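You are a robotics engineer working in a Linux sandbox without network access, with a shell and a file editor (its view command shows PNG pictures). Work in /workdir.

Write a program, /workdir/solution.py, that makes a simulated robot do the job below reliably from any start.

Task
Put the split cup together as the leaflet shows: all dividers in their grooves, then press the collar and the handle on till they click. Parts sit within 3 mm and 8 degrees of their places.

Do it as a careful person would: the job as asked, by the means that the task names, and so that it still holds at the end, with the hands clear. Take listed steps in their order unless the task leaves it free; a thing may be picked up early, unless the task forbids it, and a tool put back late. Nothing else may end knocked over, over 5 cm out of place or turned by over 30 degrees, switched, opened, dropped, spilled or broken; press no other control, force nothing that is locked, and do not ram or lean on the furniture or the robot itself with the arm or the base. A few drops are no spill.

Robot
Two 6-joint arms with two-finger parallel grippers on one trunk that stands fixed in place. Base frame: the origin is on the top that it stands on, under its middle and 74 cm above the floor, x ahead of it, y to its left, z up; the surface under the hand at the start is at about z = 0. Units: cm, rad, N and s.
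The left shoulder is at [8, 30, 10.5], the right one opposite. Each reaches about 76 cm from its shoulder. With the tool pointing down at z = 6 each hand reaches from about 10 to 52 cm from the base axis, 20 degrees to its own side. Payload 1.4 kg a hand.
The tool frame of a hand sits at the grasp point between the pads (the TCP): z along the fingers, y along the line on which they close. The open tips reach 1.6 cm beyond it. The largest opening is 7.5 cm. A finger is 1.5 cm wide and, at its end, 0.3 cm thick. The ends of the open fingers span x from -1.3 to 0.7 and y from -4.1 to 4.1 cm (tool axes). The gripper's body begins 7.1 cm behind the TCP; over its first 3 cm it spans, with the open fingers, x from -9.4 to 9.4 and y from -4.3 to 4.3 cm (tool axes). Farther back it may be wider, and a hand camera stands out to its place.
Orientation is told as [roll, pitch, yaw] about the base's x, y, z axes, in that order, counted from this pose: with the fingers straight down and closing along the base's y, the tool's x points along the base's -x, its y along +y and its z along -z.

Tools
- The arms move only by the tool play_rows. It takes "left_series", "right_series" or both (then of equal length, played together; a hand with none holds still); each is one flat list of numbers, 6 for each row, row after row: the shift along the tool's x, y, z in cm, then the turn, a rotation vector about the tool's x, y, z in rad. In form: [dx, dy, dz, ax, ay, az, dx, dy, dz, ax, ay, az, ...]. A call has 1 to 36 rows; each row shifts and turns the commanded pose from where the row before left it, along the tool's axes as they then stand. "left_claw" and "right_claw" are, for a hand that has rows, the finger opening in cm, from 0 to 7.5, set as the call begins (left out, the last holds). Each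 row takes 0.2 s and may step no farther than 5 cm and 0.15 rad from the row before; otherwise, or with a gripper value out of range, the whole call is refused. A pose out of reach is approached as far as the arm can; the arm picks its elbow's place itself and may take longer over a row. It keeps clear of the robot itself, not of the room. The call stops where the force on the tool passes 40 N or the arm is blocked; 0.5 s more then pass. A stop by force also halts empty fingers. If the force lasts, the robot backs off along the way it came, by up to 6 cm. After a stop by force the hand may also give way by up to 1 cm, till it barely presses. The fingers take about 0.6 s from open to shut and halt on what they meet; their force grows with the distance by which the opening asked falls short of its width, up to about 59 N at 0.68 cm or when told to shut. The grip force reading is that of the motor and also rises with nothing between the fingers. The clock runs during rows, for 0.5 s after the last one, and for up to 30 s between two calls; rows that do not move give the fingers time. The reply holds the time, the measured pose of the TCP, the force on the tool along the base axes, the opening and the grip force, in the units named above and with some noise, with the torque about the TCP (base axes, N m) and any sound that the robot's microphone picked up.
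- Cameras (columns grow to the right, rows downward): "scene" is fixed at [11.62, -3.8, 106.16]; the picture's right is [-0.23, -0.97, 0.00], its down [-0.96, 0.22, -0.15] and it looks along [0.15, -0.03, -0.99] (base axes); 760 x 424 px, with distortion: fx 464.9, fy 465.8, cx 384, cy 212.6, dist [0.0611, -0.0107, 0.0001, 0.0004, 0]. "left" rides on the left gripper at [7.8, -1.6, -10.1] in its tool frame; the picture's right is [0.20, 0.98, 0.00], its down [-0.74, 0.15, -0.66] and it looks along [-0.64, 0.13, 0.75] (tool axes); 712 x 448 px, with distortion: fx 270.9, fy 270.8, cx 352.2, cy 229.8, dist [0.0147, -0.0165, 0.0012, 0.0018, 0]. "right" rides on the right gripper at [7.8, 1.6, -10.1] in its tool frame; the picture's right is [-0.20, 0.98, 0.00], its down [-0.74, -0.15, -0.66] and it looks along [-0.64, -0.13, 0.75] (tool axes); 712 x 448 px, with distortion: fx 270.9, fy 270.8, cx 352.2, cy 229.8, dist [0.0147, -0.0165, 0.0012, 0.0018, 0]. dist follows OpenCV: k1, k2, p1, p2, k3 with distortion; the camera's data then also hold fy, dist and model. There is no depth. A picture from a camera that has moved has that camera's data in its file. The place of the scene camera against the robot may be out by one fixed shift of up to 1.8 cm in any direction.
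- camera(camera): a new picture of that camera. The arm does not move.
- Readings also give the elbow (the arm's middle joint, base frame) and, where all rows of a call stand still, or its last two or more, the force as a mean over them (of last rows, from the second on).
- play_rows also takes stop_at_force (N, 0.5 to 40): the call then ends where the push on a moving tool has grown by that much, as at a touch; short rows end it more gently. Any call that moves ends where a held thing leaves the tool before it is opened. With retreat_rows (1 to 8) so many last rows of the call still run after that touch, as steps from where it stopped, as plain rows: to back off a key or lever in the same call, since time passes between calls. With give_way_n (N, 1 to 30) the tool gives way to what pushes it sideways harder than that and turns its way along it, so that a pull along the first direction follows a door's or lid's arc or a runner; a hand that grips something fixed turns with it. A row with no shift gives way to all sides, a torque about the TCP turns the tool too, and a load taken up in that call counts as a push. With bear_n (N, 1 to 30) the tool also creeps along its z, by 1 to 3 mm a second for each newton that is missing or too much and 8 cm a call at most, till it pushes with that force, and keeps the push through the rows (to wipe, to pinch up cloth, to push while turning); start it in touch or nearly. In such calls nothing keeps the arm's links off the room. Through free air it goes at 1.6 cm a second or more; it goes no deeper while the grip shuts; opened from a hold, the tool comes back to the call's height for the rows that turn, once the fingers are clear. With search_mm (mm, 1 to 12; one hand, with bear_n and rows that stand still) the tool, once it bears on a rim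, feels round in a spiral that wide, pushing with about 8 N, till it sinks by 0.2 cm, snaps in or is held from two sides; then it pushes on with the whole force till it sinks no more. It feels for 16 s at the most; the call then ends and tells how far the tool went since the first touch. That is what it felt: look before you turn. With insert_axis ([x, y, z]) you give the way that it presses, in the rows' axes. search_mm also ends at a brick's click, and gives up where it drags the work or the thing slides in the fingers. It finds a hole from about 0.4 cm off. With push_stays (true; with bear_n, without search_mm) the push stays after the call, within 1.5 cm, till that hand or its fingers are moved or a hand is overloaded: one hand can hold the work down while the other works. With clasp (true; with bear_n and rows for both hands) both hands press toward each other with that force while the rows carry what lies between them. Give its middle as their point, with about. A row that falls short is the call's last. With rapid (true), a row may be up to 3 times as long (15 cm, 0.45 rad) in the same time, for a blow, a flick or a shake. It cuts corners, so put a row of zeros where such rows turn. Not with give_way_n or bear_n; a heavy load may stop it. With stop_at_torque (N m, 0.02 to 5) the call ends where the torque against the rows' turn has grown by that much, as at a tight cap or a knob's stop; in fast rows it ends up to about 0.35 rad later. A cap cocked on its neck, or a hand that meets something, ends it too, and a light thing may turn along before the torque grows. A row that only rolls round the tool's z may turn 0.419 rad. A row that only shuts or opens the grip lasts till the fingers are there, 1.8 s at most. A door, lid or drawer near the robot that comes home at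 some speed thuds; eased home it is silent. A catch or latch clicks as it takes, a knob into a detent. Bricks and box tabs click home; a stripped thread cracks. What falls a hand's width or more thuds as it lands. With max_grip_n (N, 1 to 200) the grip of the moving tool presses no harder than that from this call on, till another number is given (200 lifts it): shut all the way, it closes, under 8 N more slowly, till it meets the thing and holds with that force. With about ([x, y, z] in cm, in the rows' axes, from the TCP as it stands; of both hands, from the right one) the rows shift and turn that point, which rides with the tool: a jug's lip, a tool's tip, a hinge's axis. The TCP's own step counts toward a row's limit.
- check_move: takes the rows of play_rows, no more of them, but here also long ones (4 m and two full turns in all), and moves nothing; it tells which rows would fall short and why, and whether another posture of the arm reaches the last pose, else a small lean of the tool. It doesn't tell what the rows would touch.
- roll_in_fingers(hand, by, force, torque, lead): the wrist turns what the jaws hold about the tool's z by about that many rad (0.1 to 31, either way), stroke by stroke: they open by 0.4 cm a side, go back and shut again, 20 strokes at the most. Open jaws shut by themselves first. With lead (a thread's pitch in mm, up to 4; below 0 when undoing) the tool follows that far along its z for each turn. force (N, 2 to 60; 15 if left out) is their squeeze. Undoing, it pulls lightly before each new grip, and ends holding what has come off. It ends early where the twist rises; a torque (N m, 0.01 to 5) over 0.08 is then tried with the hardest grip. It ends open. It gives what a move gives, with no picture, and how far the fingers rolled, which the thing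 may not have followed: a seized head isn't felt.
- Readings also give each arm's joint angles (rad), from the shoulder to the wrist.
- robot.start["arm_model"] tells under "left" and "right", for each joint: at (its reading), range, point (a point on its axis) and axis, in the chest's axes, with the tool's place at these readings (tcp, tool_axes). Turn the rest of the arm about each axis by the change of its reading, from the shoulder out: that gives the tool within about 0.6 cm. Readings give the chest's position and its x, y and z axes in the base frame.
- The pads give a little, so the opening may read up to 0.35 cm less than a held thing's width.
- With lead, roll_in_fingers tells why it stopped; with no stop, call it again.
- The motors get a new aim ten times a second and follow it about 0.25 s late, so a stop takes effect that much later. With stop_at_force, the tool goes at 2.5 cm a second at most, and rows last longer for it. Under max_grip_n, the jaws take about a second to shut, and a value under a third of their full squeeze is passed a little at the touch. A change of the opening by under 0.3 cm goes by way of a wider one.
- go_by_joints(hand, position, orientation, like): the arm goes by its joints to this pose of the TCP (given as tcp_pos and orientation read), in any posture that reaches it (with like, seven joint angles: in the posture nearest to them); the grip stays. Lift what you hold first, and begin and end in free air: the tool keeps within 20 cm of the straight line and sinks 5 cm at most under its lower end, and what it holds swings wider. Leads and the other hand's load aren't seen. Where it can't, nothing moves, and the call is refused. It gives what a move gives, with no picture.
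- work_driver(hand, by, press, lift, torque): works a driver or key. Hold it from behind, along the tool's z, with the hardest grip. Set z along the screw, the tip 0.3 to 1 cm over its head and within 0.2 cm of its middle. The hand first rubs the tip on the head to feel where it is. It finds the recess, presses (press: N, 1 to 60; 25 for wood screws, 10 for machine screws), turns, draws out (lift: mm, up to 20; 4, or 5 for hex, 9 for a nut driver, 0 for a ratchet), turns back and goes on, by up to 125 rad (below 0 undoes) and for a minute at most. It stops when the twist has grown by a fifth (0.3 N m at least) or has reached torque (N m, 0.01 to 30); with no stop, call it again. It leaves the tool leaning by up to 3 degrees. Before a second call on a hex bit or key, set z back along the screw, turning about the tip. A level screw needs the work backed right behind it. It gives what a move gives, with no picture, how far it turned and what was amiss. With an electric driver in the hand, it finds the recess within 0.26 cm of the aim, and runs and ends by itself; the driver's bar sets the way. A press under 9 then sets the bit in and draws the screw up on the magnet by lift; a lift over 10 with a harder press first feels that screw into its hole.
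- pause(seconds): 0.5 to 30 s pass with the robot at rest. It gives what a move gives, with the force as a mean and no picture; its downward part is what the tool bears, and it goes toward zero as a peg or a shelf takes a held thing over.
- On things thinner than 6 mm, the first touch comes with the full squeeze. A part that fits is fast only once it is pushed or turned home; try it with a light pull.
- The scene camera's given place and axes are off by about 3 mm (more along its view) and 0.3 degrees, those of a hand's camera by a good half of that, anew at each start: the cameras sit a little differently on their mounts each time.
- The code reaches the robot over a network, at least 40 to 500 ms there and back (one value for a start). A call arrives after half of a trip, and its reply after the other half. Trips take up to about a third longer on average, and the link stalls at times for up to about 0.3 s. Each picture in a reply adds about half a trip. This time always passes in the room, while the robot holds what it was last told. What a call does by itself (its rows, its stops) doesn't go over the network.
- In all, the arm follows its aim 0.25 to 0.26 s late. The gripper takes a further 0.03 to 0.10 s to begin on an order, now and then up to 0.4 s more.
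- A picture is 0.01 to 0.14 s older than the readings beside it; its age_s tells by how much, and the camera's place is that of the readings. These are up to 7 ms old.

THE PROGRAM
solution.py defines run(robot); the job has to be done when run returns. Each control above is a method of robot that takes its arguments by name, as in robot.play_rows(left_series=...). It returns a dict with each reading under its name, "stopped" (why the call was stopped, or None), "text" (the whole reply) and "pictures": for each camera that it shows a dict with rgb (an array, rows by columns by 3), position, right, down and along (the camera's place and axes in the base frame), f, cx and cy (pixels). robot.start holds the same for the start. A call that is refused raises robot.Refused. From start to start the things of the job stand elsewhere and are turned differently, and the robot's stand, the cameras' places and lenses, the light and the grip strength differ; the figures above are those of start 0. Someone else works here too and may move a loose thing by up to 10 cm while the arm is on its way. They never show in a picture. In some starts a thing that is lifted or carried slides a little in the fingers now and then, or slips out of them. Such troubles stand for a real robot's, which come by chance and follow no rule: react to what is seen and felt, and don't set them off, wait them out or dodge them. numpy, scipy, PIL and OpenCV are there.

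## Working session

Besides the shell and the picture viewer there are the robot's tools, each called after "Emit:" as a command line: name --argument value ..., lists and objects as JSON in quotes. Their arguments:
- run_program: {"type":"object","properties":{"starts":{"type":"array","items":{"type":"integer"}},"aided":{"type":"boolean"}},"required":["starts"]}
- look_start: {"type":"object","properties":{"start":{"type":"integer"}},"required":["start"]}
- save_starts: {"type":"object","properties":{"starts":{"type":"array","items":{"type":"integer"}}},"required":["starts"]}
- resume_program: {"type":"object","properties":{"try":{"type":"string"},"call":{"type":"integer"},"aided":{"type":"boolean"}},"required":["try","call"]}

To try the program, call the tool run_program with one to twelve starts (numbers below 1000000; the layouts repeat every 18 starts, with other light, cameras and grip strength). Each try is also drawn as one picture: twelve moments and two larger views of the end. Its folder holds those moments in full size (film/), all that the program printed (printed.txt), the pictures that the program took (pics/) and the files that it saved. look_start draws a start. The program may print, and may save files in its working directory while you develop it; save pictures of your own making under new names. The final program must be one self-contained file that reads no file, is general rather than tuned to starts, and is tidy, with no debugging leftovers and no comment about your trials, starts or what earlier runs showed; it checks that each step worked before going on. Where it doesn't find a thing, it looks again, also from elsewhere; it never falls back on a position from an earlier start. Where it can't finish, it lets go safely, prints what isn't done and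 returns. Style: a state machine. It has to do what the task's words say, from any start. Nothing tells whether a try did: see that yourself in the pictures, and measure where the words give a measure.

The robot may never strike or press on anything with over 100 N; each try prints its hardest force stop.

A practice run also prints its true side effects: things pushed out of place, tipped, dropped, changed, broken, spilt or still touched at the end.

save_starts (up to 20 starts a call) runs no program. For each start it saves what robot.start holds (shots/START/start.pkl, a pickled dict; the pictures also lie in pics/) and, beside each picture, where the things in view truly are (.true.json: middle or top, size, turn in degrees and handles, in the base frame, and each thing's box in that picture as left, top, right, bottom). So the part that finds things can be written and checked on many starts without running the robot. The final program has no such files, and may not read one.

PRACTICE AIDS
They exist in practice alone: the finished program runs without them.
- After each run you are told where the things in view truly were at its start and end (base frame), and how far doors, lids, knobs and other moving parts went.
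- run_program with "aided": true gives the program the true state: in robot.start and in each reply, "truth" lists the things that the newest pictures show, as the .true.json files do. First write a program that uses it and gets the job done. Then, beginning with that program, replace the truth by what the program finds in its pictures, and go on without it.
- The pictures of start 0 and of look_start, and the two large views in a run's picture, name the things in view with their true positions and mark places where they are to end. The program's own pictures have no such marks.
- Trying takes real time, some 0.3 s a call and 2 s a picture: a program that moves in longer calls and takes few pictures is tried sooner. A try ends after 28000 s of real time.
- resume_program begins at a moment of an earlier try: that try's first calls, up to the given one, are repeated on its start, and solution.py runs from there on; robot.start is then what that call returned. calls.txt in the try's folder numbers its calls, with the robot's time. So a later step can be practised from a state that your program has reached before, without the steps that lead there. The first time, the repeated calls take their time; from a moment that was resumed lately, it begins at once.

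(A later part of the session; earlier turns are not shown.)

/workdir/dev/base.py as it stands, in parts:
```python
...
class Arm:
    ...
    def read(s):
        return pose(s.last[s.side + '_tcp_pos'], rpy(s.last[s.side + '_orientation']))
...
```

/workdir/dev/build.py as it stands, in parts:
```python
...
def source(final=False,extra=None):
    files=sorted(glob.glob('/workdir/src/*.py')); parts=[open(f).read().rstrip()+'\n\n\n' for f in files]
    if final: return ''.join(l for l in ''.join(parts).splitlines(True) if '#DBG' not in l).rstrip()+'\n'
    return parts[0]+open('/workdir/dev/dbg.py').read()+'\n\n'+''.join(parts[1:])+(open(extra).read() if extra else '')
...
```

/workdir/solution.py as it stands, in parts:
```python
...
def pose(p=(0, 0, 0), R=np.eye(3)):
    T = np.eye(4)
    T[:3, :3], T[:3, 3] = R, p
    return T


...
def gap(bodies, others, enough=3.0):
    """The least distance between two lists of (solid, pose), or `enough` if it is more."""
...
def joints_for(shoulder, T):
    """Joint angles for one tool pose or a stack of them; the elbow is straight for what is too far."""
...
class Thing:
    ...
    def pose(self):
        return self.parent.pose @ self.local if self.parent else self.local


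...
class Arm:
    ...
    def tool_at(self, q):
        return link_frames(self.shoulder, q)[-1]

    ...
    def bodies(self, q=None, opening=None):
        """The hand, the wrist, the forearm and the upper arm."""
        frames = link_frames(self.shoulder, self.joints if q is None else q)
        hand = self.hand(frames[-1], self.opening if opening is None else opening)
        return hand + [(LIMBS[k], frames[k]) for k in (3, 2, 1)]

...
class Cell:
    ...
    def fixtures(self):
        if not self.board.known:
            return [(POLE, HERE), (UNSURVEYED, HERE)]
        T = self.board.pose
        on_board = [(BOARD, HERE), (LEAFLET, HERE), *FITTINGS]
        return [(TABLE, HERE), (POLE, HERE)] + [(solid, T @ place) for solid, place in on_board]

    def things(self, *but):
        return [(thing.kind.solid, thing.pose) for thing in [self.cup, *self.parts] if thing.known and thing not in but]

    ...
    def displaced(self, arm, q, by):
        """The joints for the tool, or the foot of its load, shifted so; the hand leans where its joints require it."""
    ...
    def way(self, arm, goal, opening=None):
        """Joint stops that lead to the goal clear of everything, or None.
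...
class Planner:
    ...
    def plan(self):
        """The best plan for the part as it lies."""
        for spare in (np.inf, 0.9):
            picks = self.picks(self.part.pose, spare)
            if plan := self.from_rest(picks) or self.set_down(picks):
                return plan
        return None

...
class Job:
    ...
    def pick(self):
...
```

View /workdir/runs/019_start67/film.png

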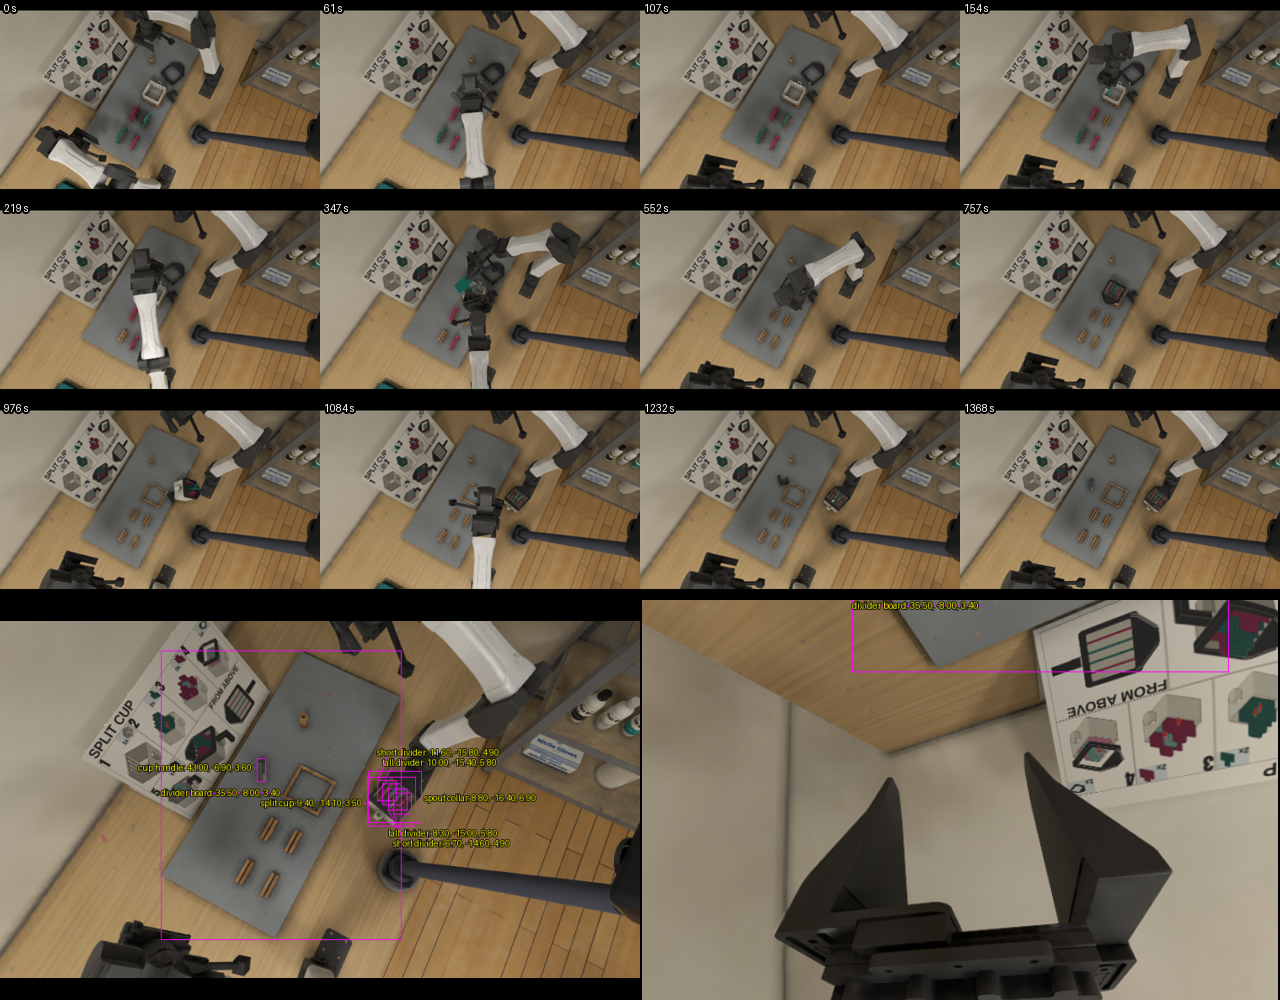

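```bash
cd /workdir; awk -F'[][ ]' '$2>=304 && $2<=336' runs/019_start67/log.txt | cut -c1-260 | head -90
```

```text
[304 826s]    l:cup                  merit 0.33 n 459 mis 3 [ 0.23 -0.24  0.24] [-0.1 -0.3 -0.8]  REJ
[304 826s]    search kept:collar 0.00 None
[304 826s]    search kept:collar 0.00 None
[304 826s]    search kept:collar 0.00 None
[304 826s]    trace 0.66 [30.  -6.1  8.7] up [-0. -0.  1.] yaw -88 [0.65 0.7  0.56 0.68 0.79] (274, 291, 300, 298, 197)
[304 826s]    trace 0.35 [  9.2 -26.7   3.7] up [-0.05  0.49 -0.87] yaw 92 [0.42 0.   0.   0.   0.36] (61, 0, 0, 0, 320)
[304 826s]    trace 0.66 [30.  -6.1  8.7] up [-0. -0.  1.] yaw -88 [0.79 0.68 0.57 0.7  0.65] (196, 296, 300, 292, 274)
[304 826s] traced 0.65978879196551 False [30.03 -6.11  8.73] up [-0. -0.  1.] [([29.5, -6.6, 8.9], -90.0, 0)]
[304 826s]    k:collar               merit 0.65 n 274 mis 0 [-0.07 -0.05  0.08] [-0.1  0.3 -0. ]  
[304 826s]    k:collar               merit 0.70 n 291 mis 0 [-0.    0.05 -0.03] [ 0.2 -0.1  0.1]  
[304 826s]    k:collar               merit 0.57 n 302 mis 0 [ 0.08 -0.   -0.01] [-0.1 -0.1 -0.1]  
[304 826s]    k:collar               merit 0.68 n 297 mis 0 [ 0.11 -0.08 -0.01] [-0.1 -0.1 -0.1]  
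[304 826s]    k:collar               merit 0.79 n 197 mis 1 [ 0.23 -0.21  0.23] [ 0.1 -0.4 -0.4]  
[304 826s] [('collar', array([30.03, -6.11,  8.74])), ('handle', array([ 20.91, -11.34,   2.57]))]
[304 826s] checked h=0.00 [-0.04  0.    0.11] [0.2 0.1 0.3] sd [0.03 0.06 0.05] [0.3 0.2 0.2] inhand 
[304 826s] STATE press collar
[304 826s] PLAN right w7.5 at[ 0.  -0.1  3.2] z[ 0.2  0.  -1. ] x[-1.  -0.  -0.2] room0.27 c0.6 | seat None | meet None | spot None
[307 866s]    r:cup                  merit 0.72 n 218 mis 1 [ 0.1   0.05 -0.1 ] [ 0.  -0.1 -0.2]  
[307 866s]    r:collar               merit 0.70 n 397 mis 0 [ 0.02 -0.04  0.02] [-0.1  0.   0.1]  
[312 874s]    r:cup                  merit 0.74 n 203 mis 0 [-0.1 -0.  -0. ] [ 0.   0.2 -0. ]  
[312 874s]    r:collar               merit 0.67 n 339 mis 0 [ 0.   -0.    0.01] [ 0.  -0.1  0. ]  
[316 882s] pressed [0.01 0.03 0.09] right lag [-0.02 -0.02 -0.2 ] F [2.58, 2.46, 2.57] open 7.48 grip 0.5
[317 884s] !! right None ['heard: snap']
[317 884s] pressed [0.01 0.06 0.19] right lag [-0.06 -0.05 -0.6 ] F [2.75, 2.17, 5.77] open 7.48 grip 0.2
[318 885s] STATE check collar
[320 885s]    r:cup                  merit 0.73 n 211 mis 0 [-0.04 -0.05 -0.02] [-0.   0.   0.1]  
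[320 885s]    r:collar               merit 0.68 n 368 mis 1 [ 0.01  0.   -0.09] [ 0.  -0.1  0. ]  
[320 885s] checked h=0.00 [-0.01 -0.04  0.09] [ 0.1 -0.   0.4] sd [0.02 0.04 0.05] [0.3 0.3 0.2] inhand 
[320 885s] STATE accept collar
[320 885s] STATE choose collar
[320 885s] STATE make_plan handle
[320 885s] PLAN right w1.35 at[ 3.7  1.  -3.5] z[-0.  0. -1.] x[ 0.9 -0.4 -0. ] room0.39 c0.4 | seat left w1.6 at[1.6 0.  1.8] z[ 0.  -0.5 -0.9] x[-0.   0.9 -0.5] room0.17 c1.2 | meet [26. -3. 22.] | spot None
[320 885s] STATE pick handle
[321 898s] !! right stopped in row 29 (right hand): the force on the tool passed its limit at 41 N (the readings are from after the stop); the commanded pose is now the measured one ['stops so far: 1, the hardest at 41 N', 'stopped in row 29 (right hand): the 
[321 898s] TROUBLE the right arm was stopped on its way
[321 898s] STATE recover handle
[323 898s]    r:cup                  merit 0.18 n 541 mis 11 [ 0.95 -0.88 -0.82] [-1.2 -1.7  0.4]  REJ
[323 898s] STATE make_plan handle
[323 898s] PLAN right w1.35 at[ 3.7  1.  -3.5] z[-0.  0. -1.] x[ 0.9 -0.4 -0. ] room0.39 c0.4 | seat left w1.6 at[1.6 0.  1.8] z[ 0.  -0.5 -0.9] x[-0.   0.9 -0.5] room0.17 c1.2 | meet [26. -3. 22.] | spot None
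[323 898s] STATE pick handle
[324 910s] !! right stopped in row 7 (right hand): the force on the tool passed its limit at 44 N (the readings are from after the stop); the commanded pose is now the measured one ['stops so far: 2, the hardest at 44 N', 'stopped in row 7 (right hand): the fo
[324 910s] TROUBLE the right arm was stopped on its way
[324 910s] STATE recover handle
[326 910s]    r:cup                  merit 0.15 n 546 mis 5 [ 0.97 -0.2  -0.36] [-0.4 -1.3 -0.3]  REJ
[326 910s] STATE make_plan handle
[326 910s] PLAN right w1.35 at[ 3.7  1.2 -3.3] z[-0.2  0.1 -1. ] x[ 0.9 -0.4 -0.2] room0.38 c0.8 | seat left w1.6 at[1.6 0.  1.8] z[ 0.  -0.5 -0.9] x[-0.   0.9 -0.5] room0.17 c2.0 | meet [26. -3. 22.] | spot None
[326 910s] STATE pick handle
[327 922s] !! right stopped in row 8 (right hand): the force on the tool passed its limit at 40 N (the readings are from after the stop); the commanded pose is now the measured one ['stops so far: 3, the hardest at 44 N', 'stopped in row 8 (right hand): the fo
[327 922s] TROUBLE the right arm was stopped on its way
[327 922s] STATE recover handle
[329 922s]    r:cup                  merit 0.13 n 444 mis 5 [ 0.45 -0.56 -0.09] [-0.5 -0.5  0.1]  REJ
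[329 922s] STATE make_plan handle
[329 922s] PLAN right w1.35 at[ 3.7  1.  -3.5] z[-0.  0. -1.] x[ 0.9 -0.4 -0. ] room0.39 c1.2 | seat left w1.6 at[1.6 0.  1.8] z[ 0.  -0.5 -0.9] x[-0.   0.9 -0.5] room0.17 c2.8 | meet [26. -3. 22.] | spot None
[329 922s] STATE pick handle
[330 936s] !! right None ['stops so far: 3, the hardest at 44 N']
[331 936s]    r:cup                  merit 0.16 n 371 mis 13 [ 1.44  0.46 -0.6 ] [-0.1 -1.7 -1.6]  REJ
[331 936s]    r:handle               merit 0.25 n 125 mis 2 [-0.25 -0.07  0.36] [-0.4 -0.2 -0.4]  REJ
[331 936s] TROUBLE the handle is no longer where it was
[331 936s] STATE recover handle
[333 936s]    r:cup                  merit 0.16 n 384 mis 13 [ 1.44  0.49 -0.54] [-0.1 -1.6 -1.8]  REJ
[333 936s] STATE find handle
[334 947s] !! right stopped in row 1 (right hand): the force on the tool passed its limit at 41 N (the readings are from after the stop); the commanded pose is now the measured one ['stops so far: 4, the hardest at 44 N', 'stopped in row 1 (right hand): the fo
[334 947s] TROUBLE the right arm was stopped on its way
[334 947s] STATE recover handle
[336 947s]    r:cup                  merit 0.14 n 327 mis 18 [1.16 1.09 0.09] [ 0.9 -0.8 -1.8]  REJ
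[336 947s] STATE find handle
```

```bash
cd /workdir; grep -a "^\[321\|^\[324\|^\[327" runs/019_start67/log.txt | grep '!!' | cut -c1-900; sed -n 316,336p runs/019_start67/calls.txt | cut -c1-250; ls runs/019_start67/fits | awk '$0>="0318" && $0<="0340"' | head -30; ls runs/019_start67/snaps | grep "032\|033"
```

```text
[321 898s] !! right stopped in row 29 (right hand): the force on the tool passed its limit at 41 N (the readings are from after the stop); the commanded pose is now the measured one ['stops so far: 1, the hardest at 41 N', 'stopped in row 29 (right hand): the force on the tool passed its limit at 41 N (the readings are from after the stop); the commanded pose is now the measured one']
[324 910s] !! right stopped in row 7 (right hand): the force on the tool passed its limit at 44 N (the readings are from after the stop); the commanded pose is now the measured one ['stops so far: 2, the hardest at 44 N', 'stopped in row 7 (right hand): the force on the tool passed its limit at 44 N (the readings are from after the stop); the commanded pose is now the measured one']
[327 922s] !! right stopped in row 8 (right hand): the force on the tool passed its limit at 40 N (the readings are from after the stop); the commanded pose is now the measured one ['stops so far: 3, the hardest at 44 N', 'stopped in row 8 (right hand): the force on the tool passed its limit at 40 N (the readings are from after the stop); the commanded pose is now the measured one']
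316 882.2 s play_rows
317 883.6 s play_rows
318 885.1 s play_rows
319 885.2 s camera
320 885.5 s camera
321 898.1 s play_rows
322 898.3 s camera
323 898.6 s camera
324 910.3 s play_rows
325 910.5 s camera
326 910.7 s camera
327 921.6 s play_rows
328 921.8 s camera
329 922.0 s camera
330 935.7 s play_rows
331 935.8 s camera
332 938.5 s camera
333 938.7 s camera
334 946.7 s play_rows
335 946.9 s camera
336 947.2 s camera
0320_0235.jpg
0320_0236.jpg
0323_0237.jpg
0326_0238.jpg
0329_0239.jpg
0331_0240.jpg
0331_0241.jpg
0333_0242.jpg
0336_0243.jpg
0338_0244.jpg
0338_0245.jpg
0320_accept.pkl
0320_choose.pkl
0320_make_plan.pkl
0320_pick.pkl
0321_recover.pkl
0323_make_plan.pkl
0323_pick.pkl
0324_recover.pkl
0326_make_plan.pkl
0326_pick.pkl
0327_recover.pkl
0329_make_plan.pkl
0329_pick.pkl
0331_recover.pkl
0333_find.pkl
0334_recover.pkl
0336_find.pkl
```

```bash
cd /workdir/dev; cat > snap.py <<'EOF'
import sys,os,glob,pickle; sys.path.insert(0,'/workdir/dev'); from build import source
import numpy as np
np.set_printoptions(precision=2,suppress=True,linewidth=200)
class Dummy:
    class Refused(Exception): pass
    start={}
def load(run,call,state='',current=True):
    d=glob.glob('/workdir/runs/'+run+'*')[0]; G={'__name__':'builtins'}; exec(compile(source() if current else open(d+'/solution.py').read(),'sol','exec'),G)
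    os.makedirs('/tmp/w',exist_ok=True); os.chdir('/tmp/w'); G['_D'].save=False; G['_D'].verbose=True
    def get(call,state=''):
        f=sorted(glob.glob(f'{d}/snaps/{call:04d}_{state}*.pkl'))[-1]
        return G['DBG_restore'](G['DBG_Robot'](Dummy()),open(f,'rb').read())[0]
    G['get']=get
    return G,get(call,state)
EOF
cat > /tmp/p4.py <<'EOF'
import sys; sys.path.insert(0,'/workdir/dev')
from snap import *
G,job=load('019_start67',320,'pick'); globals().update({k:v for k,v in G.items() if not k.startswith('__')})
names=['f1','f2','palm','cam','wrist','fore','upper']
def show(job,q=None):
    a=job.cell.right; q=a.joints if q is None else q; T=a.tool_at(q)
    print('q',q,'tcp',T[:3,3],'z',T[:3,2],'x',T[:3,0],'F',a.reply.get('right_wrist_force'),a.reply.get('right_ft_torque'),'open',a.opening)
    b=a.bodies(q)
    print('   ',{n:round(float(gap([x],job.cell.things(),9)),1) for n,x in zip(names,b)},'self',gap(b[:4],b[-1:],9),'fix',gap(b,job.cell.fixtures(),9))
show(job); a=job.cell.right
T=job.part.pose@job.plan.pick.grip.tool
goal=job.cell.displaced(a,joints_for(a.shoulder,T),4.5*Z); show(job,goal); show(job,joints_for(a.shoulder,T))
for s in job.cell.way(a,goal,3.0): show(job,s)
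print()
for c in (321,324,327,331,334): show(get(c,'recover'))
EOF
python3 /tmp/p4.py; cd ../runs/019_start67/fits; python3 -c "
import cv2,numpy as np
ims=[cv2.imread(f) for f in ['0320_0235.jpg','0323_0237.jpg','0326_0238.jpg','0329_0239.jpg','0331_0240.jpg','0336_0243.jpg']]
print([i.shape for i in ims]); ims=[cv2.resize(i,(520,420)) for i in ims]
cv2.imwrite('/tmp/a.png',np.vstack([np.hstack(ims[:3]),np.hstack(ims[3:])]))"
```

```text
q [ 0.72  0.22 -0.07 -0.29 -0.11 -0.69] tcp [30.04 -7.46 14.1 ] z [ 0.17  0.01 -0.98] x [-0.98 -0.03 -0.17] F [0.5, -0.8, 0.0] [0.02, -0.06, 0.02] open 7.47
    {'f1': 2.2, 'f2': 2.1, 'palm': 7.0, 'cam': 8.2, 'wrist': 9.0, 'fore': 9.0, 'upper': 9.0} self 9 fix 4.784663099339579
q [ 1.17 -0.07  0.49 -0.43  0.    1.54] tcp [19.83 -8.85  8.12] z [-0.  0. -1.] x [ 0.91 -0.42 -0.  ] F [0.5, -0.8, 0.0] [0.02, -0.06, 0.02] open 7.47
    {'f1': 3.2, 'f2': 2.0, 'palm': 4.4, 'cam': 3.7, 'wrist': 9.0, 'fore': 9.0, 'upper': 9.0} self 9 fix 2.609026167937362
q [ 1.17 -0.02  0.63 -0.62  0.    1.54] tcp [19.83 -8.85  3.62] z [-0.  0. -1.] x [ 0.91 -0.42 -0.  ] F [0.5, -0.8, 0.0] [0.02, -0.06, 0.02] open 7.47
    {'f1': 0.4, 'f2': 1.7, 'palm': 1.6, 'cam': 2.3, 'wrist': 6.7, 'fore': 9.0, 'upper': 9.0} self 9 fix 0.21352795139849534
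q [ 0.73  0.22 -0.15 -0.21 -0.11 -0.7 ] tcp [29.69 -7.48 16.07] z [ 0.17  0.01 -0.98] x [-0.98 -0.03 -0.17] F [0.5, -0.8, 0.0] [0.02, -0.06, 0.02] open 7.47
    {'f1': 2.2, 'f2': 2.1, 'palm': 8.9, 'cam': 9.0, 'wrist': 9.0, 'fore': 9.0, 'upper': 9.0} self 9 fix 4.785615372899461
q [ 1.17 -0.09  0.22 -0.14 -0.    1.54] tcp [19.83 -8.85 15.61] z [ 0.01  0.01 -1.  ] x [ 0.91 -0.42  0.  ] F [0.5, -0.8, 0.0] [0.02, -0.06, 0.02] open 7.47
    {'f1': 5.1, 'f2': 4.5, 'palm': 8.8, 'cam': 9.0, 'wrist': 9.0, 'fore': 9.0, 'upper': 9.0} self 9 fix 2.643537060409068
q [ 1.17 -0.07  0.49 -0.43  0.    1.54] tcp [19.83 -8.85  8.12] z [-0.  0. -1.] x [ 0.91 -0.42 -0.  ] F [0.5, -0.8, 0.0] [0.02, -0.06, 0.02] open 7.47
    {'f1': 3.2, 'f2': 2.0, 'palm': 4.4, 'cam': 3.7, 'wrist': 9.0, 'fore': 9.0, 'upper': 9.0} self 9 fix 2.609026167937362

q [ 1.17 -0.19  0.36 -0.36 -0.11  1.54] tcp [22.   -8.05 15.18] z [ 0.17  0.13 -0.98] x [ 0.9  -0.44  0.1 ] F [-1.0, -2.7, 4.6] [-0.2, 0.09, -0.05] open 3.35
    {'f1': 3.5, 'f2': 3.3, 'palm': 8.0, 'cam': 9.0, 'wrist': 9.0, 'fore': 9.0, 'upper': 9.0} self 9 fix 3.2752569209554956
q [ 1.17 -0.17  0.35 -0.36 -0.15  1.55] tcp [22.71 -7.85 15.23] z [ 0.21  0.11 -0.97] x [ 0.89 -0.42  0.15] F [-2.0, -3.2, 2.5] [-0.17, 0.07, -0.05] open 3.34
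    {'f1': 3.2, 'f2': 2.9, 'palm': 7.9, 'cam': 9.0, 'wrist': 9.0, 'fore': 9.0, 'upper': 9.0} self 9 fix 3.422371715835915
q [ 1.04 -0.18  0.33 -0.37  0.1   1.68] tcp [22.61 -7.01 14.95] z [ 0.02  0.23 -0.97] x [ 0.92 -0.39 -0.07] F [-0.2, -3.9, 5.1] [-0.24, 0.26, 0.02] open 3.37
    {'f1': 3.3, 'f2': 3.1, 'palm': 7.2, 'cam': 9.0, 'wrist': 9.0, 'fore': 9.0, 'upper': 9.0} self 9 fix 4.7786643653009175
q [ 1.18 -0.16  0.39 -0.46 -0.1   1.55] tcp [22.5  -6.18 13.94] z [ 0.18  0.17 -0.97] x [ 0.9  -0.42  0.1 ] F [-1.5, -2.3, 35.7] [-0.08, 0.47, -0.01] open 3.57
    {'f1': 2.8, 'f2': 3.0, 'palm': 6.9, 'cam': 9.0, 'wrist': 9.0, 'fore': 9.0, 'upper': 9.0} self 9 fix 3.251398909741102
q [ 1.17 -0.13  0.41 -0.5  -0.11  1.57] tcp [22.8  -5.87 12.68] z [ 0.18  0.15 -0.97] x [ 0.91 -0.41  0.11] F [-1.1, -0.7, 2.4] [0.03, -0.14, 0.03] open 5.41
    {'f1': 1.9, 'f2': 2.1, 'palm': 6.1, 'cam': 8.1, 'wrist': 9.0, 'fore': 9.0, 'upper': 9.0} self 9 fix 3.557411278260389
[(300, 300, 3), (300, 300, 3), (300, 300, 3), (300, 300, 3), (300, 300, 3), (300, 300, 3)]
```

View /tmp/a.png

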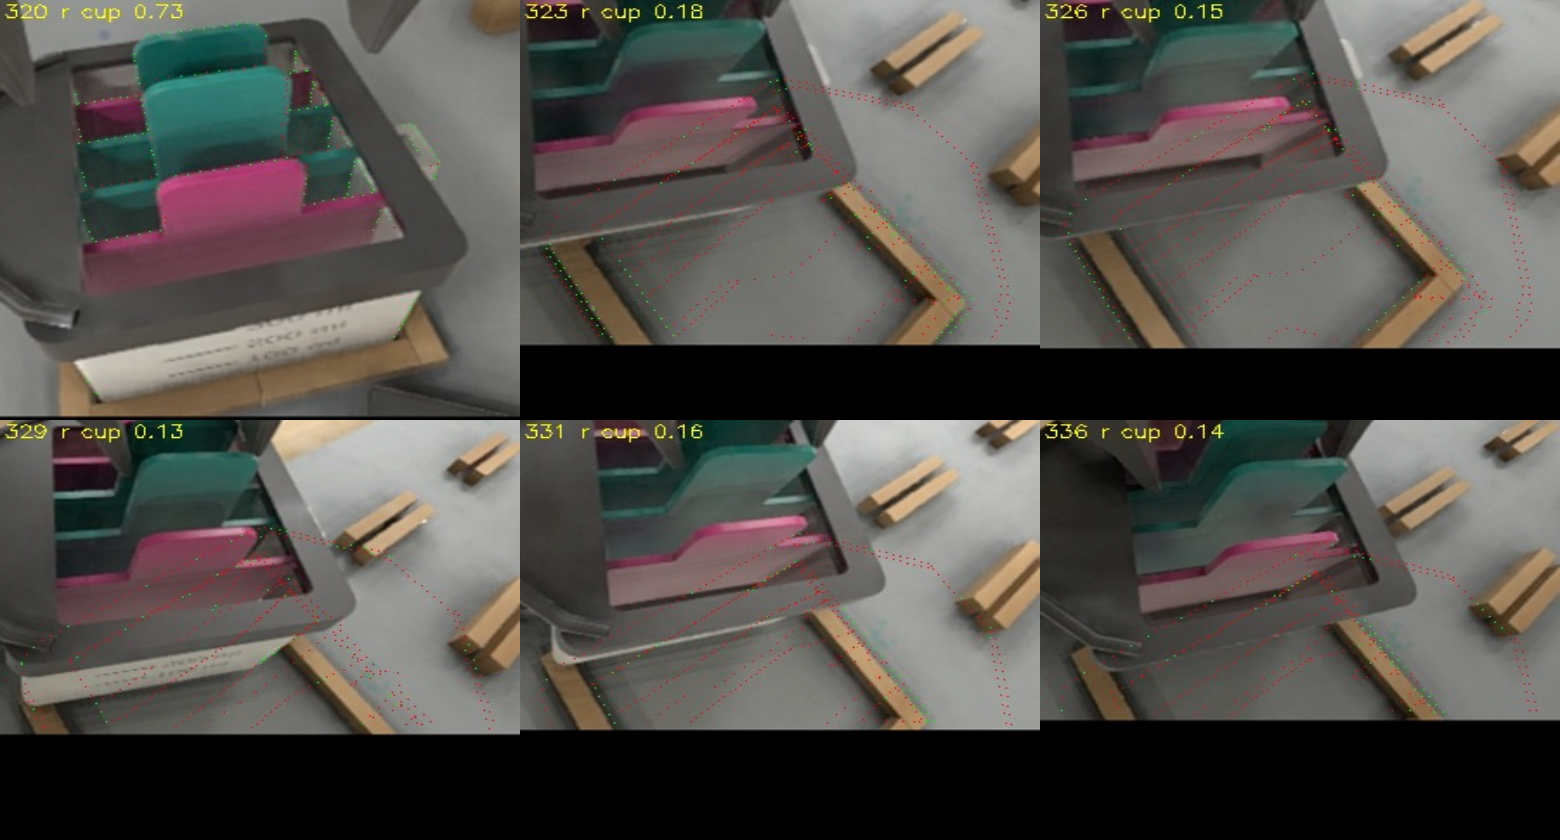

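```bash
cd /workdir; grep -a "TROUBLE\|INJECT\|PLAN\|traced\|no plan\|STATE accept\|resort\|GONE" runs/019_start68/log.txt | cut -c1-230
```

```text
[29 114s] PLAN right w0.28 at[0.3 0.  8.9] z[ 0.   0.5 -0.9] x[-0.  -0.9 -0.5] room0.27 c0.2 | seat right w0.28 at[0.3 0.  8.9] z[ 0.   0.5 -0.9] x[-0.  -0.9 -0.5] room0.32 c0.2 | meet None | spot None
[76 179s] STATE accept first tall divider
[76 179s] PLAN left w0.28 at[-0.3  0.   9.9] z[-0.  -0.5 -0.9] x[ 0.   0.9 -0.5] room0.31 c0.1 | seat left w0.28 at[-0.3  0.   9.9] z[-0.  -0.5 -0.9] x[ 0.   0.9 -0.5] room0.23 c0.7 | meet None | spot None
[92 218s] INJECTED DROP second tall divider bring chest axes: [[1.0, 0.0, 0.0], [0.0, 1.0, 0.0], [0.0, 0.0, 1.0]]
[92 218s] TROUBLE the left arm was stopped on its way
[106 254s] traced 0.7783519017711209 False [26.17 -9.31  9.08] up [0.88 0.11 0.46] [([30.4, -8.0, 7.6], -90.0, 0), ([27.2, -9.4, 9.1], -133.0, 63)]
[106 254s] last resort
[106 254s] PLAN right w0.28 at[2.5 0.  7.9] z[ 0.3  0.6 -0.7] x[-0.4 -0.6 -0.7] room0.40 c0.2 | seat None | meet None | spot None
[118 304s] PLAN right w0.28 at[2.4 0.  7.9] z[ 0.3  0.6 -0.7] x[-0.5 -0.6 -0.7] room0.37 c0.0 | seat right w0.28 at[2.4 0.  7.9] z[-0.   0.3 -0.9] x[0.  0.9 0.3] room0.06 c1.1 | meet None | spot None
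[145 343s] STATE accept second tall divider
[145 343s] PLAN left w0.28 at[-0.3  0.   8.9] z[-0.  -0.5 -0.9] x[ 0.   0.9 -0.5] room0.29 c0.1 | seat left w0.28 at[-0.3  0.   8.9] z[-0.  -0.5 -0.9] x[ 0.   0.9 -0.5] room0.21 c1.1 | meet None | spot None
[182 402s] STATE accept first short divider
[182 402s] PLAN left w0.28 at[-0.3  0.   8.9] z[-0.  -0.5 -0.9] x[ 0.   0.9 -0.5] room0.37 c0.1 | seat left w0.28 at[-0.3  0.   8.9] z[-0.  -0.5 -0.9] x[ 0.   0.9 -0.5] room0.25 c1.0 | meet None | spot None
[229 467s] STATE accept second short divider
[229 467s] PLAN right w0.87 at[-1.9 -4.4  2. ] z[ 0.1  0.1 -1. ] x[0.8 0.5 0.2] room0.10 c1.1 | seat right w0.87 at[-1.9 -4.4  2. ] z[-0.  -0.2 -1. ] x[-0.  -1.   0.2] room0.19 c1.6 | meet None | spot None
[243 508s] INJECTED DROP collar bring chest axes: [[1.0, 0.0, 0.0], [0.0, 1.0, 0.0], [0.0, 0.0, 1.0]]
[243 508s] TROUBLE the right arm was stopped on its way
[256 547s] traced 0.6228295467330857 False [ 35.76 -22.21   4.91] up [-0.    0.56 -0.83] [([38.4, -20.0, 5.0], -125.0, 146)]
[256 547s] PLAN right w0.3 at[ 0.2  4.7 -0.6] z[ 0.5 -0.3 -0.8] x[-0.6 -0.8  0. ] room0.33 c0.9 | seat left w0.87 at[-0.2 -4.4  2.2] z[-0.  -0.3 -0.9] x[ 0.   0.9 -0.3] room0.22 c0.9 | meet [42. -6. 19.] | spot None
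[318 717s] STATE accept collar
[318 717s] PLAN right w1.35 at[ 3.7  1.  -3.5] z[-0.  0. -1.] x[-0.8  0.6  0. ] room0.26 c0.2 | seat left w1.6 at[1.6 0.  1.8] z[-0.  -0.5 -0.9] x[ 0.   0.9 -0.5] room0.17 c1.2 | meet [26. 11. 19.] | spot None
[331 750s] TROUBLE the left hand has no room where it should go
[337 772s] PLAN right w1.35 at[ 3.7  0.8 -4.5] z[-0.3  0.5 -0.8] x[-0.8  0.4  0.5] room0.21 c0.0 | seat None | meet None | spot [ 35. -33.   3.]
[346 791s] PLAN right w1.35 at[ 3.7  1.  -3.5] z[ 0. -0. -1.] x[-0.  1. -0.] room0.36 c0.1 | seat left w1.6 at[1.6 0.  1.8] z[-0.  -0.5 -0.9] x[ 0.   0.9 -0.5] room0.17 c1.2 | meet [26. -3. 22.] | spot None
[383 873s] INJECTED DROP handle bring chest axes: [[1.0, 0.0, 0.0], [0.0, 1.0, 0.0], [0.0, 0.0, 1.0]]
[383 873s] TROUBLE the left arm was stopped on its way
[397 912s] traced 0.5981905138271284 True [20.55 -0.87  4.6 ] up [ 0.01  0.01 -1.  ] [([21.5, -1.0, 4.6], -139.0, 180)]
[397 912s] last resort
[397 912s] PLAN left w1.35 at[ 3.7 -1.3 -4.5] z[ 0.2 -0.2 -1. ] x[-0.6  0.7 -0.2] room0.28 c0.7 | seat right w1.6 at[2.4 0.  1.8] z[-0.   0.5 -0.9] x[-0.  -0.9 -0.5] room0.37 c0.5 | meet [38.  5. 23.] | spot None
[444 1040s] TROUBLE the right hand was stopped
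[468 1103s] traced 0.6779566817524961 True [ 29.06 -19.65   3.65] up [ 0.51 -0.    0.86] [([30.3, -19.6, 3.6], -100.0, 31)]
[468 1103s] PLAN right w1.6 at[2.6 0.  1.8] z[ 0.   0.2 -1. ] x[-0.2 -1.  -0.2] room0.35 c0.8 | seat right w1.6 at[2.6 0.  1.8] z[ 0.   0.6 -0.8] x[-0.  -0.8 -0.6] room0.38 c0.6 | meet None | spot None
[490 1178s] TROUBLE the cup is not seen where it stood
[495 1187s] PLAN right w1.6 at[ 3.7 -0.   1.9] z[ 0.   0.6 -0.8] x[-0.  -0.8 -0.6] room0.35 c0.0 | seat right w1.6 at[ 3.7 -0.   1.9] z[ 0.   0.6 -0.8] x[-0.  -0.8 -0.6] room0.38 c2.0 | meet None | spot None
[551 1302s] GONE second tall divider
[551 1302s] GONE second short divider
[551 1302s] TROUBLE the handle does not seem to sit right
[565 1341s] traced 0.5453607044420663 False [29.46 -3.63  8.15] up [0.   0.01 1.  ] [([30.2, -3.5, 8.5], -90.0, 0), ([28.5, -3.5, 8.5], 90.0, 0)]
[577 1404s] traced 0.4244756937728778 True [27.14 -3.33  6.41] up [ 0.02 -0.04  1.  ] [([26.8, -3.5, 7.6], -90.0, 0), ([31.9, -3.5, 7.6], -90.0, 0)]
[606 1521s] traced 0.5094083040905436 True [ 31.18 -10.82   2.85] up [0.04 1.   0.01] [([29.7, -12.9, 4.3], -91.0, 11)]
[606 1521s] last resort
[606 1521s] PLAN right w4.96 at[1.9 1.7 2.5] z[ 0.   0.4 -0.9] x[0.  0.9 0.4] room0.29 c1.2 | seat None | meet None | spot None
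[618 1572s] TROUBLE the right hand was stopped
[621 1574s] last resort
[621 1574s] PLAN right w4.96 at[1.9 1.7 2.2] z[ 0.   0.5 -0.9] x[0.  0.9 0.5] room0.33 c1.0 | seat None | meet None | spot None
[629 1591s] TROUBLE the right hand was stopped
```

```bash
cd /workdir; grep -a "TROUBLE\|INJECT\|PLAN\|traced\|no plan\|STATE accept\|resort\|GONE" runs/019_start52/log.txt | cut -c1-230
```

```text
[29 117s] PLAN right w0.28 at[0.3 0.  8.9] z[-0.   0.5 -0.9] x[ 0.  -0.9 -0.5] room0.30 c0.1 | seat right w0.28 at[0.3 0.  8.9] z[-0.   0.5 -0.9] x[ 0.  -0.9 -0.5] room0.33 c0.2 | meet None | spot None
[47 153s] INJECTED DROP first tall divider bring chest axes: [[1.0, 0.0, 0.0], [0.0, 1.0, 0.0], [0.0, 0.0, 1.0]]
[47 153s] TROUBLE the right arm was stopped on its way
[60 182s] traced 0.479097595397628 False [ 30.06 -14.25   9.5 ] up [-0.92 -0.09  0.38] [([30.5, -14.6, 9.5], -95.0, 67), ([33.5, 13.0, 7.2], -90.0, 0)]
[84 295s] traced 0.0 False [ 27.97 -15.54  12.71] up [-0.81  0.59  0.01] [([30.5, -14.6, 9.5], -95.0, 67), ([33.5, 13.0, 7.2], -90.0, 0)]
[98 365s] traced 0.6154926384276016 True [32.99 13.18  7.22] up [ 0. -0.  1.] [([30.5, -14.6, 9.5], -95.0, 67), ([33.5, 13.0, 7.2], -90.0, 0)]
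[98 365s] PLAN right w0.28 at[-0.3  0.   9.9] z[ 0.   0.5 -0.9] x[ 0.  -0.9 -0.5] room0.13 c0.4 | seat right w0.28 at[-0.3  0.   9.9] z[-0.   0.5 -0.9] x[ 0.  -0.9 -0.5] room0.33 c0.2 | meet None | spot None
[110 411s] TROUBLE the right hand has no room where it should go
[116 417s] PLAN right w0.28 at[-0.3 -0.  10.1] z[-0.1  0.4 -0.9] x[-0.  -0.9 -0.4] room-0.02 c0.0 | seat right w0.28 at[-0.3 -0.  10.1] z[-0.   0.5 -0.9] x[ 0.  -0.9 -0.5] room0.32 c1.8 | meet None | spot None
[304 684s] TROUBLE the first tall divider does not go in
[327 745s] traced 0.8116761593891074 False [ 26.16 -27.77   3.05] up [ 0.02 -1.    0.01] [([30.7, -14.5, 10.1], -83.0, 67), ([27.0, -28.2, 3.4], 124.0, 90)]
[327 745s] PLAN right w6.4 at[ 2.6 -1.7  3.2] z[-0.2  0.2 -1. ] x[ 0.5 -0.8 -0.3] room0.11 c1.2 | seat left w0.28 at[-0.3  0.   9.9] z[ 0.1 -0.6 -0.8] x[ 0.   0.8 -0.6] room0.22 c0.4 | meet [25.  5. 10.] | spot None
[334 792s] TROUBLE the right hand was stopped
[337 793s] PLAN right w6.4 at[ 2.6 -1.5  3.2] z[-0.  0. -1.] x[-0.6  0.8  0. ] room0.38 c0.8 | seat left w0.28 at[-0.4  0.   9.9] z[ 0.1 -0.7 -0.8] x[ 0.   0.8 -0.7] room0.24 c0.4 | meet [22.  3. 12.] | spot None
[379 874s] TROUBLE the cup is not seen where it stood
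[386 892s] TROUBLE the left hand was stopped
[412 955s] traced 0.8702267312414422 False [40.36  0.43  3.24] up [0.01 1.   0.02] [([35.5, -32.5, 2.0], 12.0, 90), ([41.1, 0.1, 3.6], 36.0, 90)]
[412 955s] PLAN right w6.4 at[-2.6  1.7  3.2] z[ 0.2  0.2 -1. ] x[-0.8 -0.6 -0.2] room0.13 c0.9 | seat left w0.28 at[-0.3  0.   8.9] z[ 0.1 -0.6 -0.8] x[ 0.1  0.8 -0.6] room0.22 c0.4 | meet [ 30. -15.  15.] | spot None
[474 1069s] STATE accept first tall divider
[474 1069s] PLAN right w0.28 at[0.3 0.  9.9] z[ 0.   0.5 -0.9] x[-0.  -0.9 -0.5] room0.13 c0.4 | seat right w0.28 at[0.3 0.  9.9] z[ 0.1  0.5 -0.9] x[ 0.1 -0.9 -0.5] room0.35 c0.6 | meet None | spot None
[477 1084s] TROUBLE the second tall divider is no longer where it was
[490 1126s] PLAN right w6.4 at[3.  1.7 3.2] z[ 0.2  0.1 -1. ] x[-0.9 -0.2 -0.3] room0.37 c0.4 | seat left w0.28 at[-0.3  0.   9.9] z[ 0.1 -0.6 -0.8] x[ 0.1  0.8 -0.6] room0.22 c0.8 | meet [31.  2. 16.] | spot None
[569 1236s] STATE accept second tall divider
[569 1236s] PLAN left w0.28 at[-0.3  0.   8.9] z[ 0.  -0.6 -0.8] x[-0.   0.8 -0.6] room0.28 c0.2 | seat left w0.28 at[-0.3  0.   8.9] z[ 0.1 -0.6 -0.8] x[ 0.1  0.8 -0.6] room0.20 c1.2 | meet None | spot None
[613 1292s] STATE accept first short divider
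[613 1292s] PLAN right w0.28 at[0.3 0.  8.9] z[ 0.   0.5 -0.9] x[ 0.  -0.9 -0.5] room0.20 c0.2 | seat right w0.28 at[0.3 0.  8.9] z[ 0.1  0.5 -0.9] x[ 0.1 -0.9 -0.5] room0.37 c0.9 | meet None | spot None
[653 1355s] STATE accept second short divider
[653 1355s] PLAN right w0.87 at[-0.1 -4.4  2.1] z[-0.1 -0.1 -1. ] x[ 0.5  0.8 -0.2] room0.12 c0.4 | seat right w0.87 at[-0.1 -4.4  2.1] z[ 0.1  0.2 -1. ] x[ 0.  -1.  -0.2] room0.35 c0.8 | meet None | spot None
[667 1395s] INJECTED DROP collar bring stops so far: 2, the hardest at 40 N
[667 1395s] TROUBLE the right arm was stopped on its way
[680 1429s] traced 0.6443763333790706 False [ 31.74 -22.47   5.16] up [ 0.   -0.58  0.81] [([32.1, -22.7, 5.4], -166.0, 36)]
[680 1429s] PLAN right w0.87 at[ 0.2 -4.4  2.2] z[ 0.2  0.6 -0.8] x[-1.  -0.  -0.3] room0.38 c0.3 | seat right w0.87 at[ 0.2 -4.4  2.2] z[ 0.1  0.3 -0.9] x[ 0.  -0.9 -0.3] room0.37 c0.8 | meet None | spot None
[710 1511s] STATE accept collar
[710 1511s] PLAN left w4.96 at[1.9 1.  0.2] z[-0. -0. -1.] x[-0.7 -0.7  0. ] room0.14 c0.8 | seat right w1.6 at[2.1 0.  1.8] z[ 0.1  0.3 -0.9] x[ 0.  -0.9 -0.3] room0.37 c0.5 | meet [22.  5. 13.] | spot None
[745 1583s] INJECTED DROP handle bring stops so far: 2, the hardest at 40 N
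[745 1583s] TROUBLE the right arm was stopped on its way
[759 1626s] traced 0.6490212455026863 True [41.05 -1.73  2.41] up [-0.01 -1.    0.01] [([41.6, -2.0, 2.6], 21.0, 90)]
[759 1626s] PLAN left w4.96 at[ 1.9 -1.2  0.6] z[ 0.1 -0.2 -1. ] x[-0.4  0.9 -0.3] room0.18 c0.7 | seat right w1.6 at[2.1 0.  1.8] z[ 0.1  0.3 -0.9] x[ 0.  -0.9 -0.3] room0.37 c0.5 | meet [33.  3. 16.] | spot None
[815 1761s] STATE accept handle
```

```bash
cd /workdir; awk -F'[][ ]' '$2>=319 && $2<=338' runs/019_start68/log.txt | cut -c1-200 | head -50; echo; awk -F'[][ ]' '$2>=399 && $2<=452' runs/019_start68/log.txt | cut -c1-230 | head -90
```

```text
[321 732s]    r:handle               merit 0.78 n 132 mis 1 [ 0.15 -0.15 -0.19] [-0.  -0.5  0.1]  
[324 736s]    r:handle               merit 0.76 n 134 mis 0 [-0.06 -0.07 -0.02] [-0. -0. -0.]  
[327 741s] grasped [-0.03  0.   -0.09 -0.   -0.01 -0.  ] right lag [0.02 0.03 0.12] F [-0.67, -0.23, 0.23] open 1.32 grip 57.3
[328 742s] lifted right lag [ 0.05 -0.04  0.5 ] F [-0.1, 0.3, -0.5] open 1.32 grip 56.8
[329 742s]    r:handle               merit 0.80 n 146 mis 0 [0.04 0.04 0.05] [-0.1  0.1  0.4]  
[329 742s] STATE hand_over handle
[331 750s]    r:cup                  merit 0.56 n 252 mis 1 [-0.03 -0.08 -0.2 ] [-0.3 -0.2 -0. ]  
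[331 750s]    r:handle               merit 0.82 n 157 mis 5 [-0.02 -2.56 -0.7 ] [42.  -0.2  0.3] rank2 0.73 
[331 750s] TROUBLE the left hand has no room where it should go
[331 750s] STATE recover handle
[334 754s]    r:cup                  merit 0.57 n 251 mis 0 [ 0.04 -0.01 -0.04] [-0.1 -0.1 -0. ]  
[334 754s] STATE inspect handle
[337 772s]    r:cup                  merit 0.57 n 244 mis 0 [ 0.02  0.01 -0.01] [ 0. -0.  0.]  
[337 772s]    l:cup                  merit 0.55 n 185 mis 0 [-0.04  0.04 -0.1 ] [-0.1  0.1  0.1]  
[337 772s]    r:handle               merit 0.81 n 157 mis 0 [ 0.   -0.    0.01] [ 0.3 -0.  -0. ]  
[337 772s]    l:handle               merit 0.54 n 148 mis 4 [ 0.21 -0.61  0.04] [-0.   0.1  0.5]  
[337 772s] STATE make_plan handle
[337 772s] PLAN right w1.35 at[ 3.7  0.8 -4.5] z[-0.3  0.5 -0.8] x[-0.8  0.4  0.5] room0.21 c0.0 | seat None | meet None | spot [ 35. -33.   3.]
[337 772s] STATE set_down handle

[399 946s]    l:cup                  merit 0.46 n 194 mis 0 [ 0.03 -0.04  0.05] [ 0.1  0.1 -0.2]  
[399 946s]    l:handle               merit 0.66 n 113 mis 0 [-0.   -0.04 -0.01] [-0.1  0.1  0.2]  
[404 952s]    l:cup                  merit 0.56 n 124 mis 0 [-0.03  0.03  0.01] [0. 0. 0.]  
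[404 952s]    l:handle               merit 0.68 n 116 mis 0 [ 0.01 -0.01 -0.  ] [-0.   0.1  0.1]  
[409 960s] grasped [-0.04  0.   -0.15  0.   -0.01 -0.  ] left lag [0.01 0.04 0.09] F [1.0, -2.02, 0.2] open 1.29 grip 56.9
[410 962s] lifted left lag [ 0.08 -0.08  0.21] F [1.2, 0.5, -1.6] open 1.29 grip 56.9
[411 962s]    l:cup                  merit 0.33 n 78 mis 0 [ 0.01 -0.03  0.06] [-0.  -0.1 -0. ]  REJ
[411 962s]    l:handle               merit 0.71 n 135 mis 1 [-0.08 -0.06 -0.  ] [-0.2 -0.6  0.4]  
[411 962s] STATE hand_over handle
[413 972s]    l:handle               merit 0.56 n 151 mis 2 [ 0.08  0.09 -0.14] [0.1 0.3 0.1]  
[416 982s]    r:cup                  merit 0.24 n 37 mis 0 [-0.15  0.06  0.13] [0.3 0.2 0.1]  REJ
[416 982s]    l:handle               merit 0.54 n 149 mis 0 [ 0.05  0.09 -0.11] [-0.1  0.1  0. ]  
[416 982s]    r:handle               merit 0.72 n 100 mis 1 [-0.23 -0.3   0.07] [-0.2  0.2  0.1]  
[420 989s]    l:handle               merit 0.53 n 150 mis 0 [ 0.04  0.08 -0.09] [ 0.   0.1 -0.1]  
[420 989s]    r:handle               merit 0.72 n 99 mis 0 [ 0.06 -0.03  0.04] [-0.2  0.1 -0. ]  
[424 994s]    l:handle               merit 0.51 n 150 mis 0 [ 0.03  0.06 -0.07] [ 0.   0.  -0.1]  
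[424 994s]    r:handle               merit 0.74 n 97 mis 0 [ 0.09 -0.04  0.07] [-0.2  0.1  0. ]  
[429 1003s] grasped [-0.01  0.   -0.11 -0.   -0.    0.  ] right lag [-0.01 -0.11 -0.01] F [-0.14, -0.66, 0.48] open 1.51 grip 56.9
[432 1006s]    r:handle               merit 0.76 n 84 mis 1 [ 0.13 -0.02 -0.  ] [-0.6 -0.   0.3]  
[433 1012s] STATE bring handle
[435 1026s] helper [25.15 -3.07 18.19] [ 0.47 -0.51 -0.72] 27.270522044039538
[437 1026s]    r:cup                  merit 0.55 n 357 mis 0 [-0.13 -0.16 -0.  ] [-0.1  0.   0.2]  
[437 1026s]    l:cup                  merit 0.60 n 523 mis 0 [ 0.13 -0.1  -0.05] [-0.1 -0.1 -0.2]  
[437 1026s]    r:handle               merit 0.61 n 69 mis 0 [-0.06  0.01 -0.02] [ 0.  -0.1 -0. ]  
[437 1026s]    l:handle               merit 0.65 n 95 mis 1 [ 0.01 -0.08  0.13] [0.1 0.  0.1]  
[437 1026s] arrived h=3.75 [0.14 0.26 0.82] [ 1.2  0.6 -0.4] sd [0.05 0.05 0.05] [0.4 0.6 0.7] inhand [ 0.07 -0.01 -0.15 -0.61  0.   -0.06]
[443 1036s]    r:cup                  merit 0.38 n 315 mis 6 [-0.11 -0.34 -0.09] [-0.4  0.   0.2]  REJ
[443 1036s]    l:cup                  merit 0.59 n 525 mis 5 [-0.03  0.06 -0.09] [-0. -0. -0.]  
[443 1036s]    r:handle               merit 0.62 n 68 mis 0 [-0.07  0.01 -0.03] [0.  0.1 0. ]  
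[443 1036s]    l:handle               merit 0.46 n 83 mis 1 [0.01 0.17 0.05] [0.3 0.2 0. ]  
[443 1036s] lined h=3.05 [-0.07  0.15  0.9 ] [ 0.9  1.  -0.2] sd [0.08 0.07 0.09] [0.4 0.5 0.7] inhand [ 0.08 -0.01 -0.17 -0.59 -0.14 -0.08]
[443 1036s] STATE align handle
[444 1040s] !! right stopped in row 2 (right hand): the force on the tool passed its limit at 45 N (the readings are from after the stop); the commanded pose is now the measured one ['stops so far: 1, the hardest at 45 N', 'stoppe
[444 1040s] TROUBLE the right hand was stopped
[444 1040s] STATE recover handle
[445 1041s] !! right None ['stops so far: 1, the hardest at 45 N']
[447 1041s]    l:cup                  merit 0.60 n 526 mis 5 [-0.03  0.06 -0.03] [-0. -0.  0.]  
[447 1041s]    r:cup                  merit 0.60 n 335 mis 2 [-0.12  0.12  0.13] [0.3 0.1 0. ]  
[447 1041s] STATE inspect handle
[448 1051s] !! right None ['stops so far: 1, the hardest at 45 N']
[450 1051s]    r:cup                  merit 0.61 n 357 mis 0 [-0.06  0.05  0.02] [ 0.1 -0.  -0. ]  
[450 1051s]    l:cup                  merit 0.61 n 525 mis 2 [-0.01  0.03 -0.02] [-0. -0.  0.]  
[450 1051s]    r:handle               merit 0.60 n 68 mis 0 [-0.02  0.   -0.02] [-0. -0.  0.]  
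[450 1051s]    l:handle               merit 0.73 n 96 mis 0 [-0.03 -0.04  0.08] [ 0. -0. -0.]  
[450 1051s] STATE put_aside handle
[451 1057s] !! right None ['stops so far: 1, the hardest at 45 N']
[452 1058s] !! right None ['stops so far: 1, the hardest at 45 N']
```

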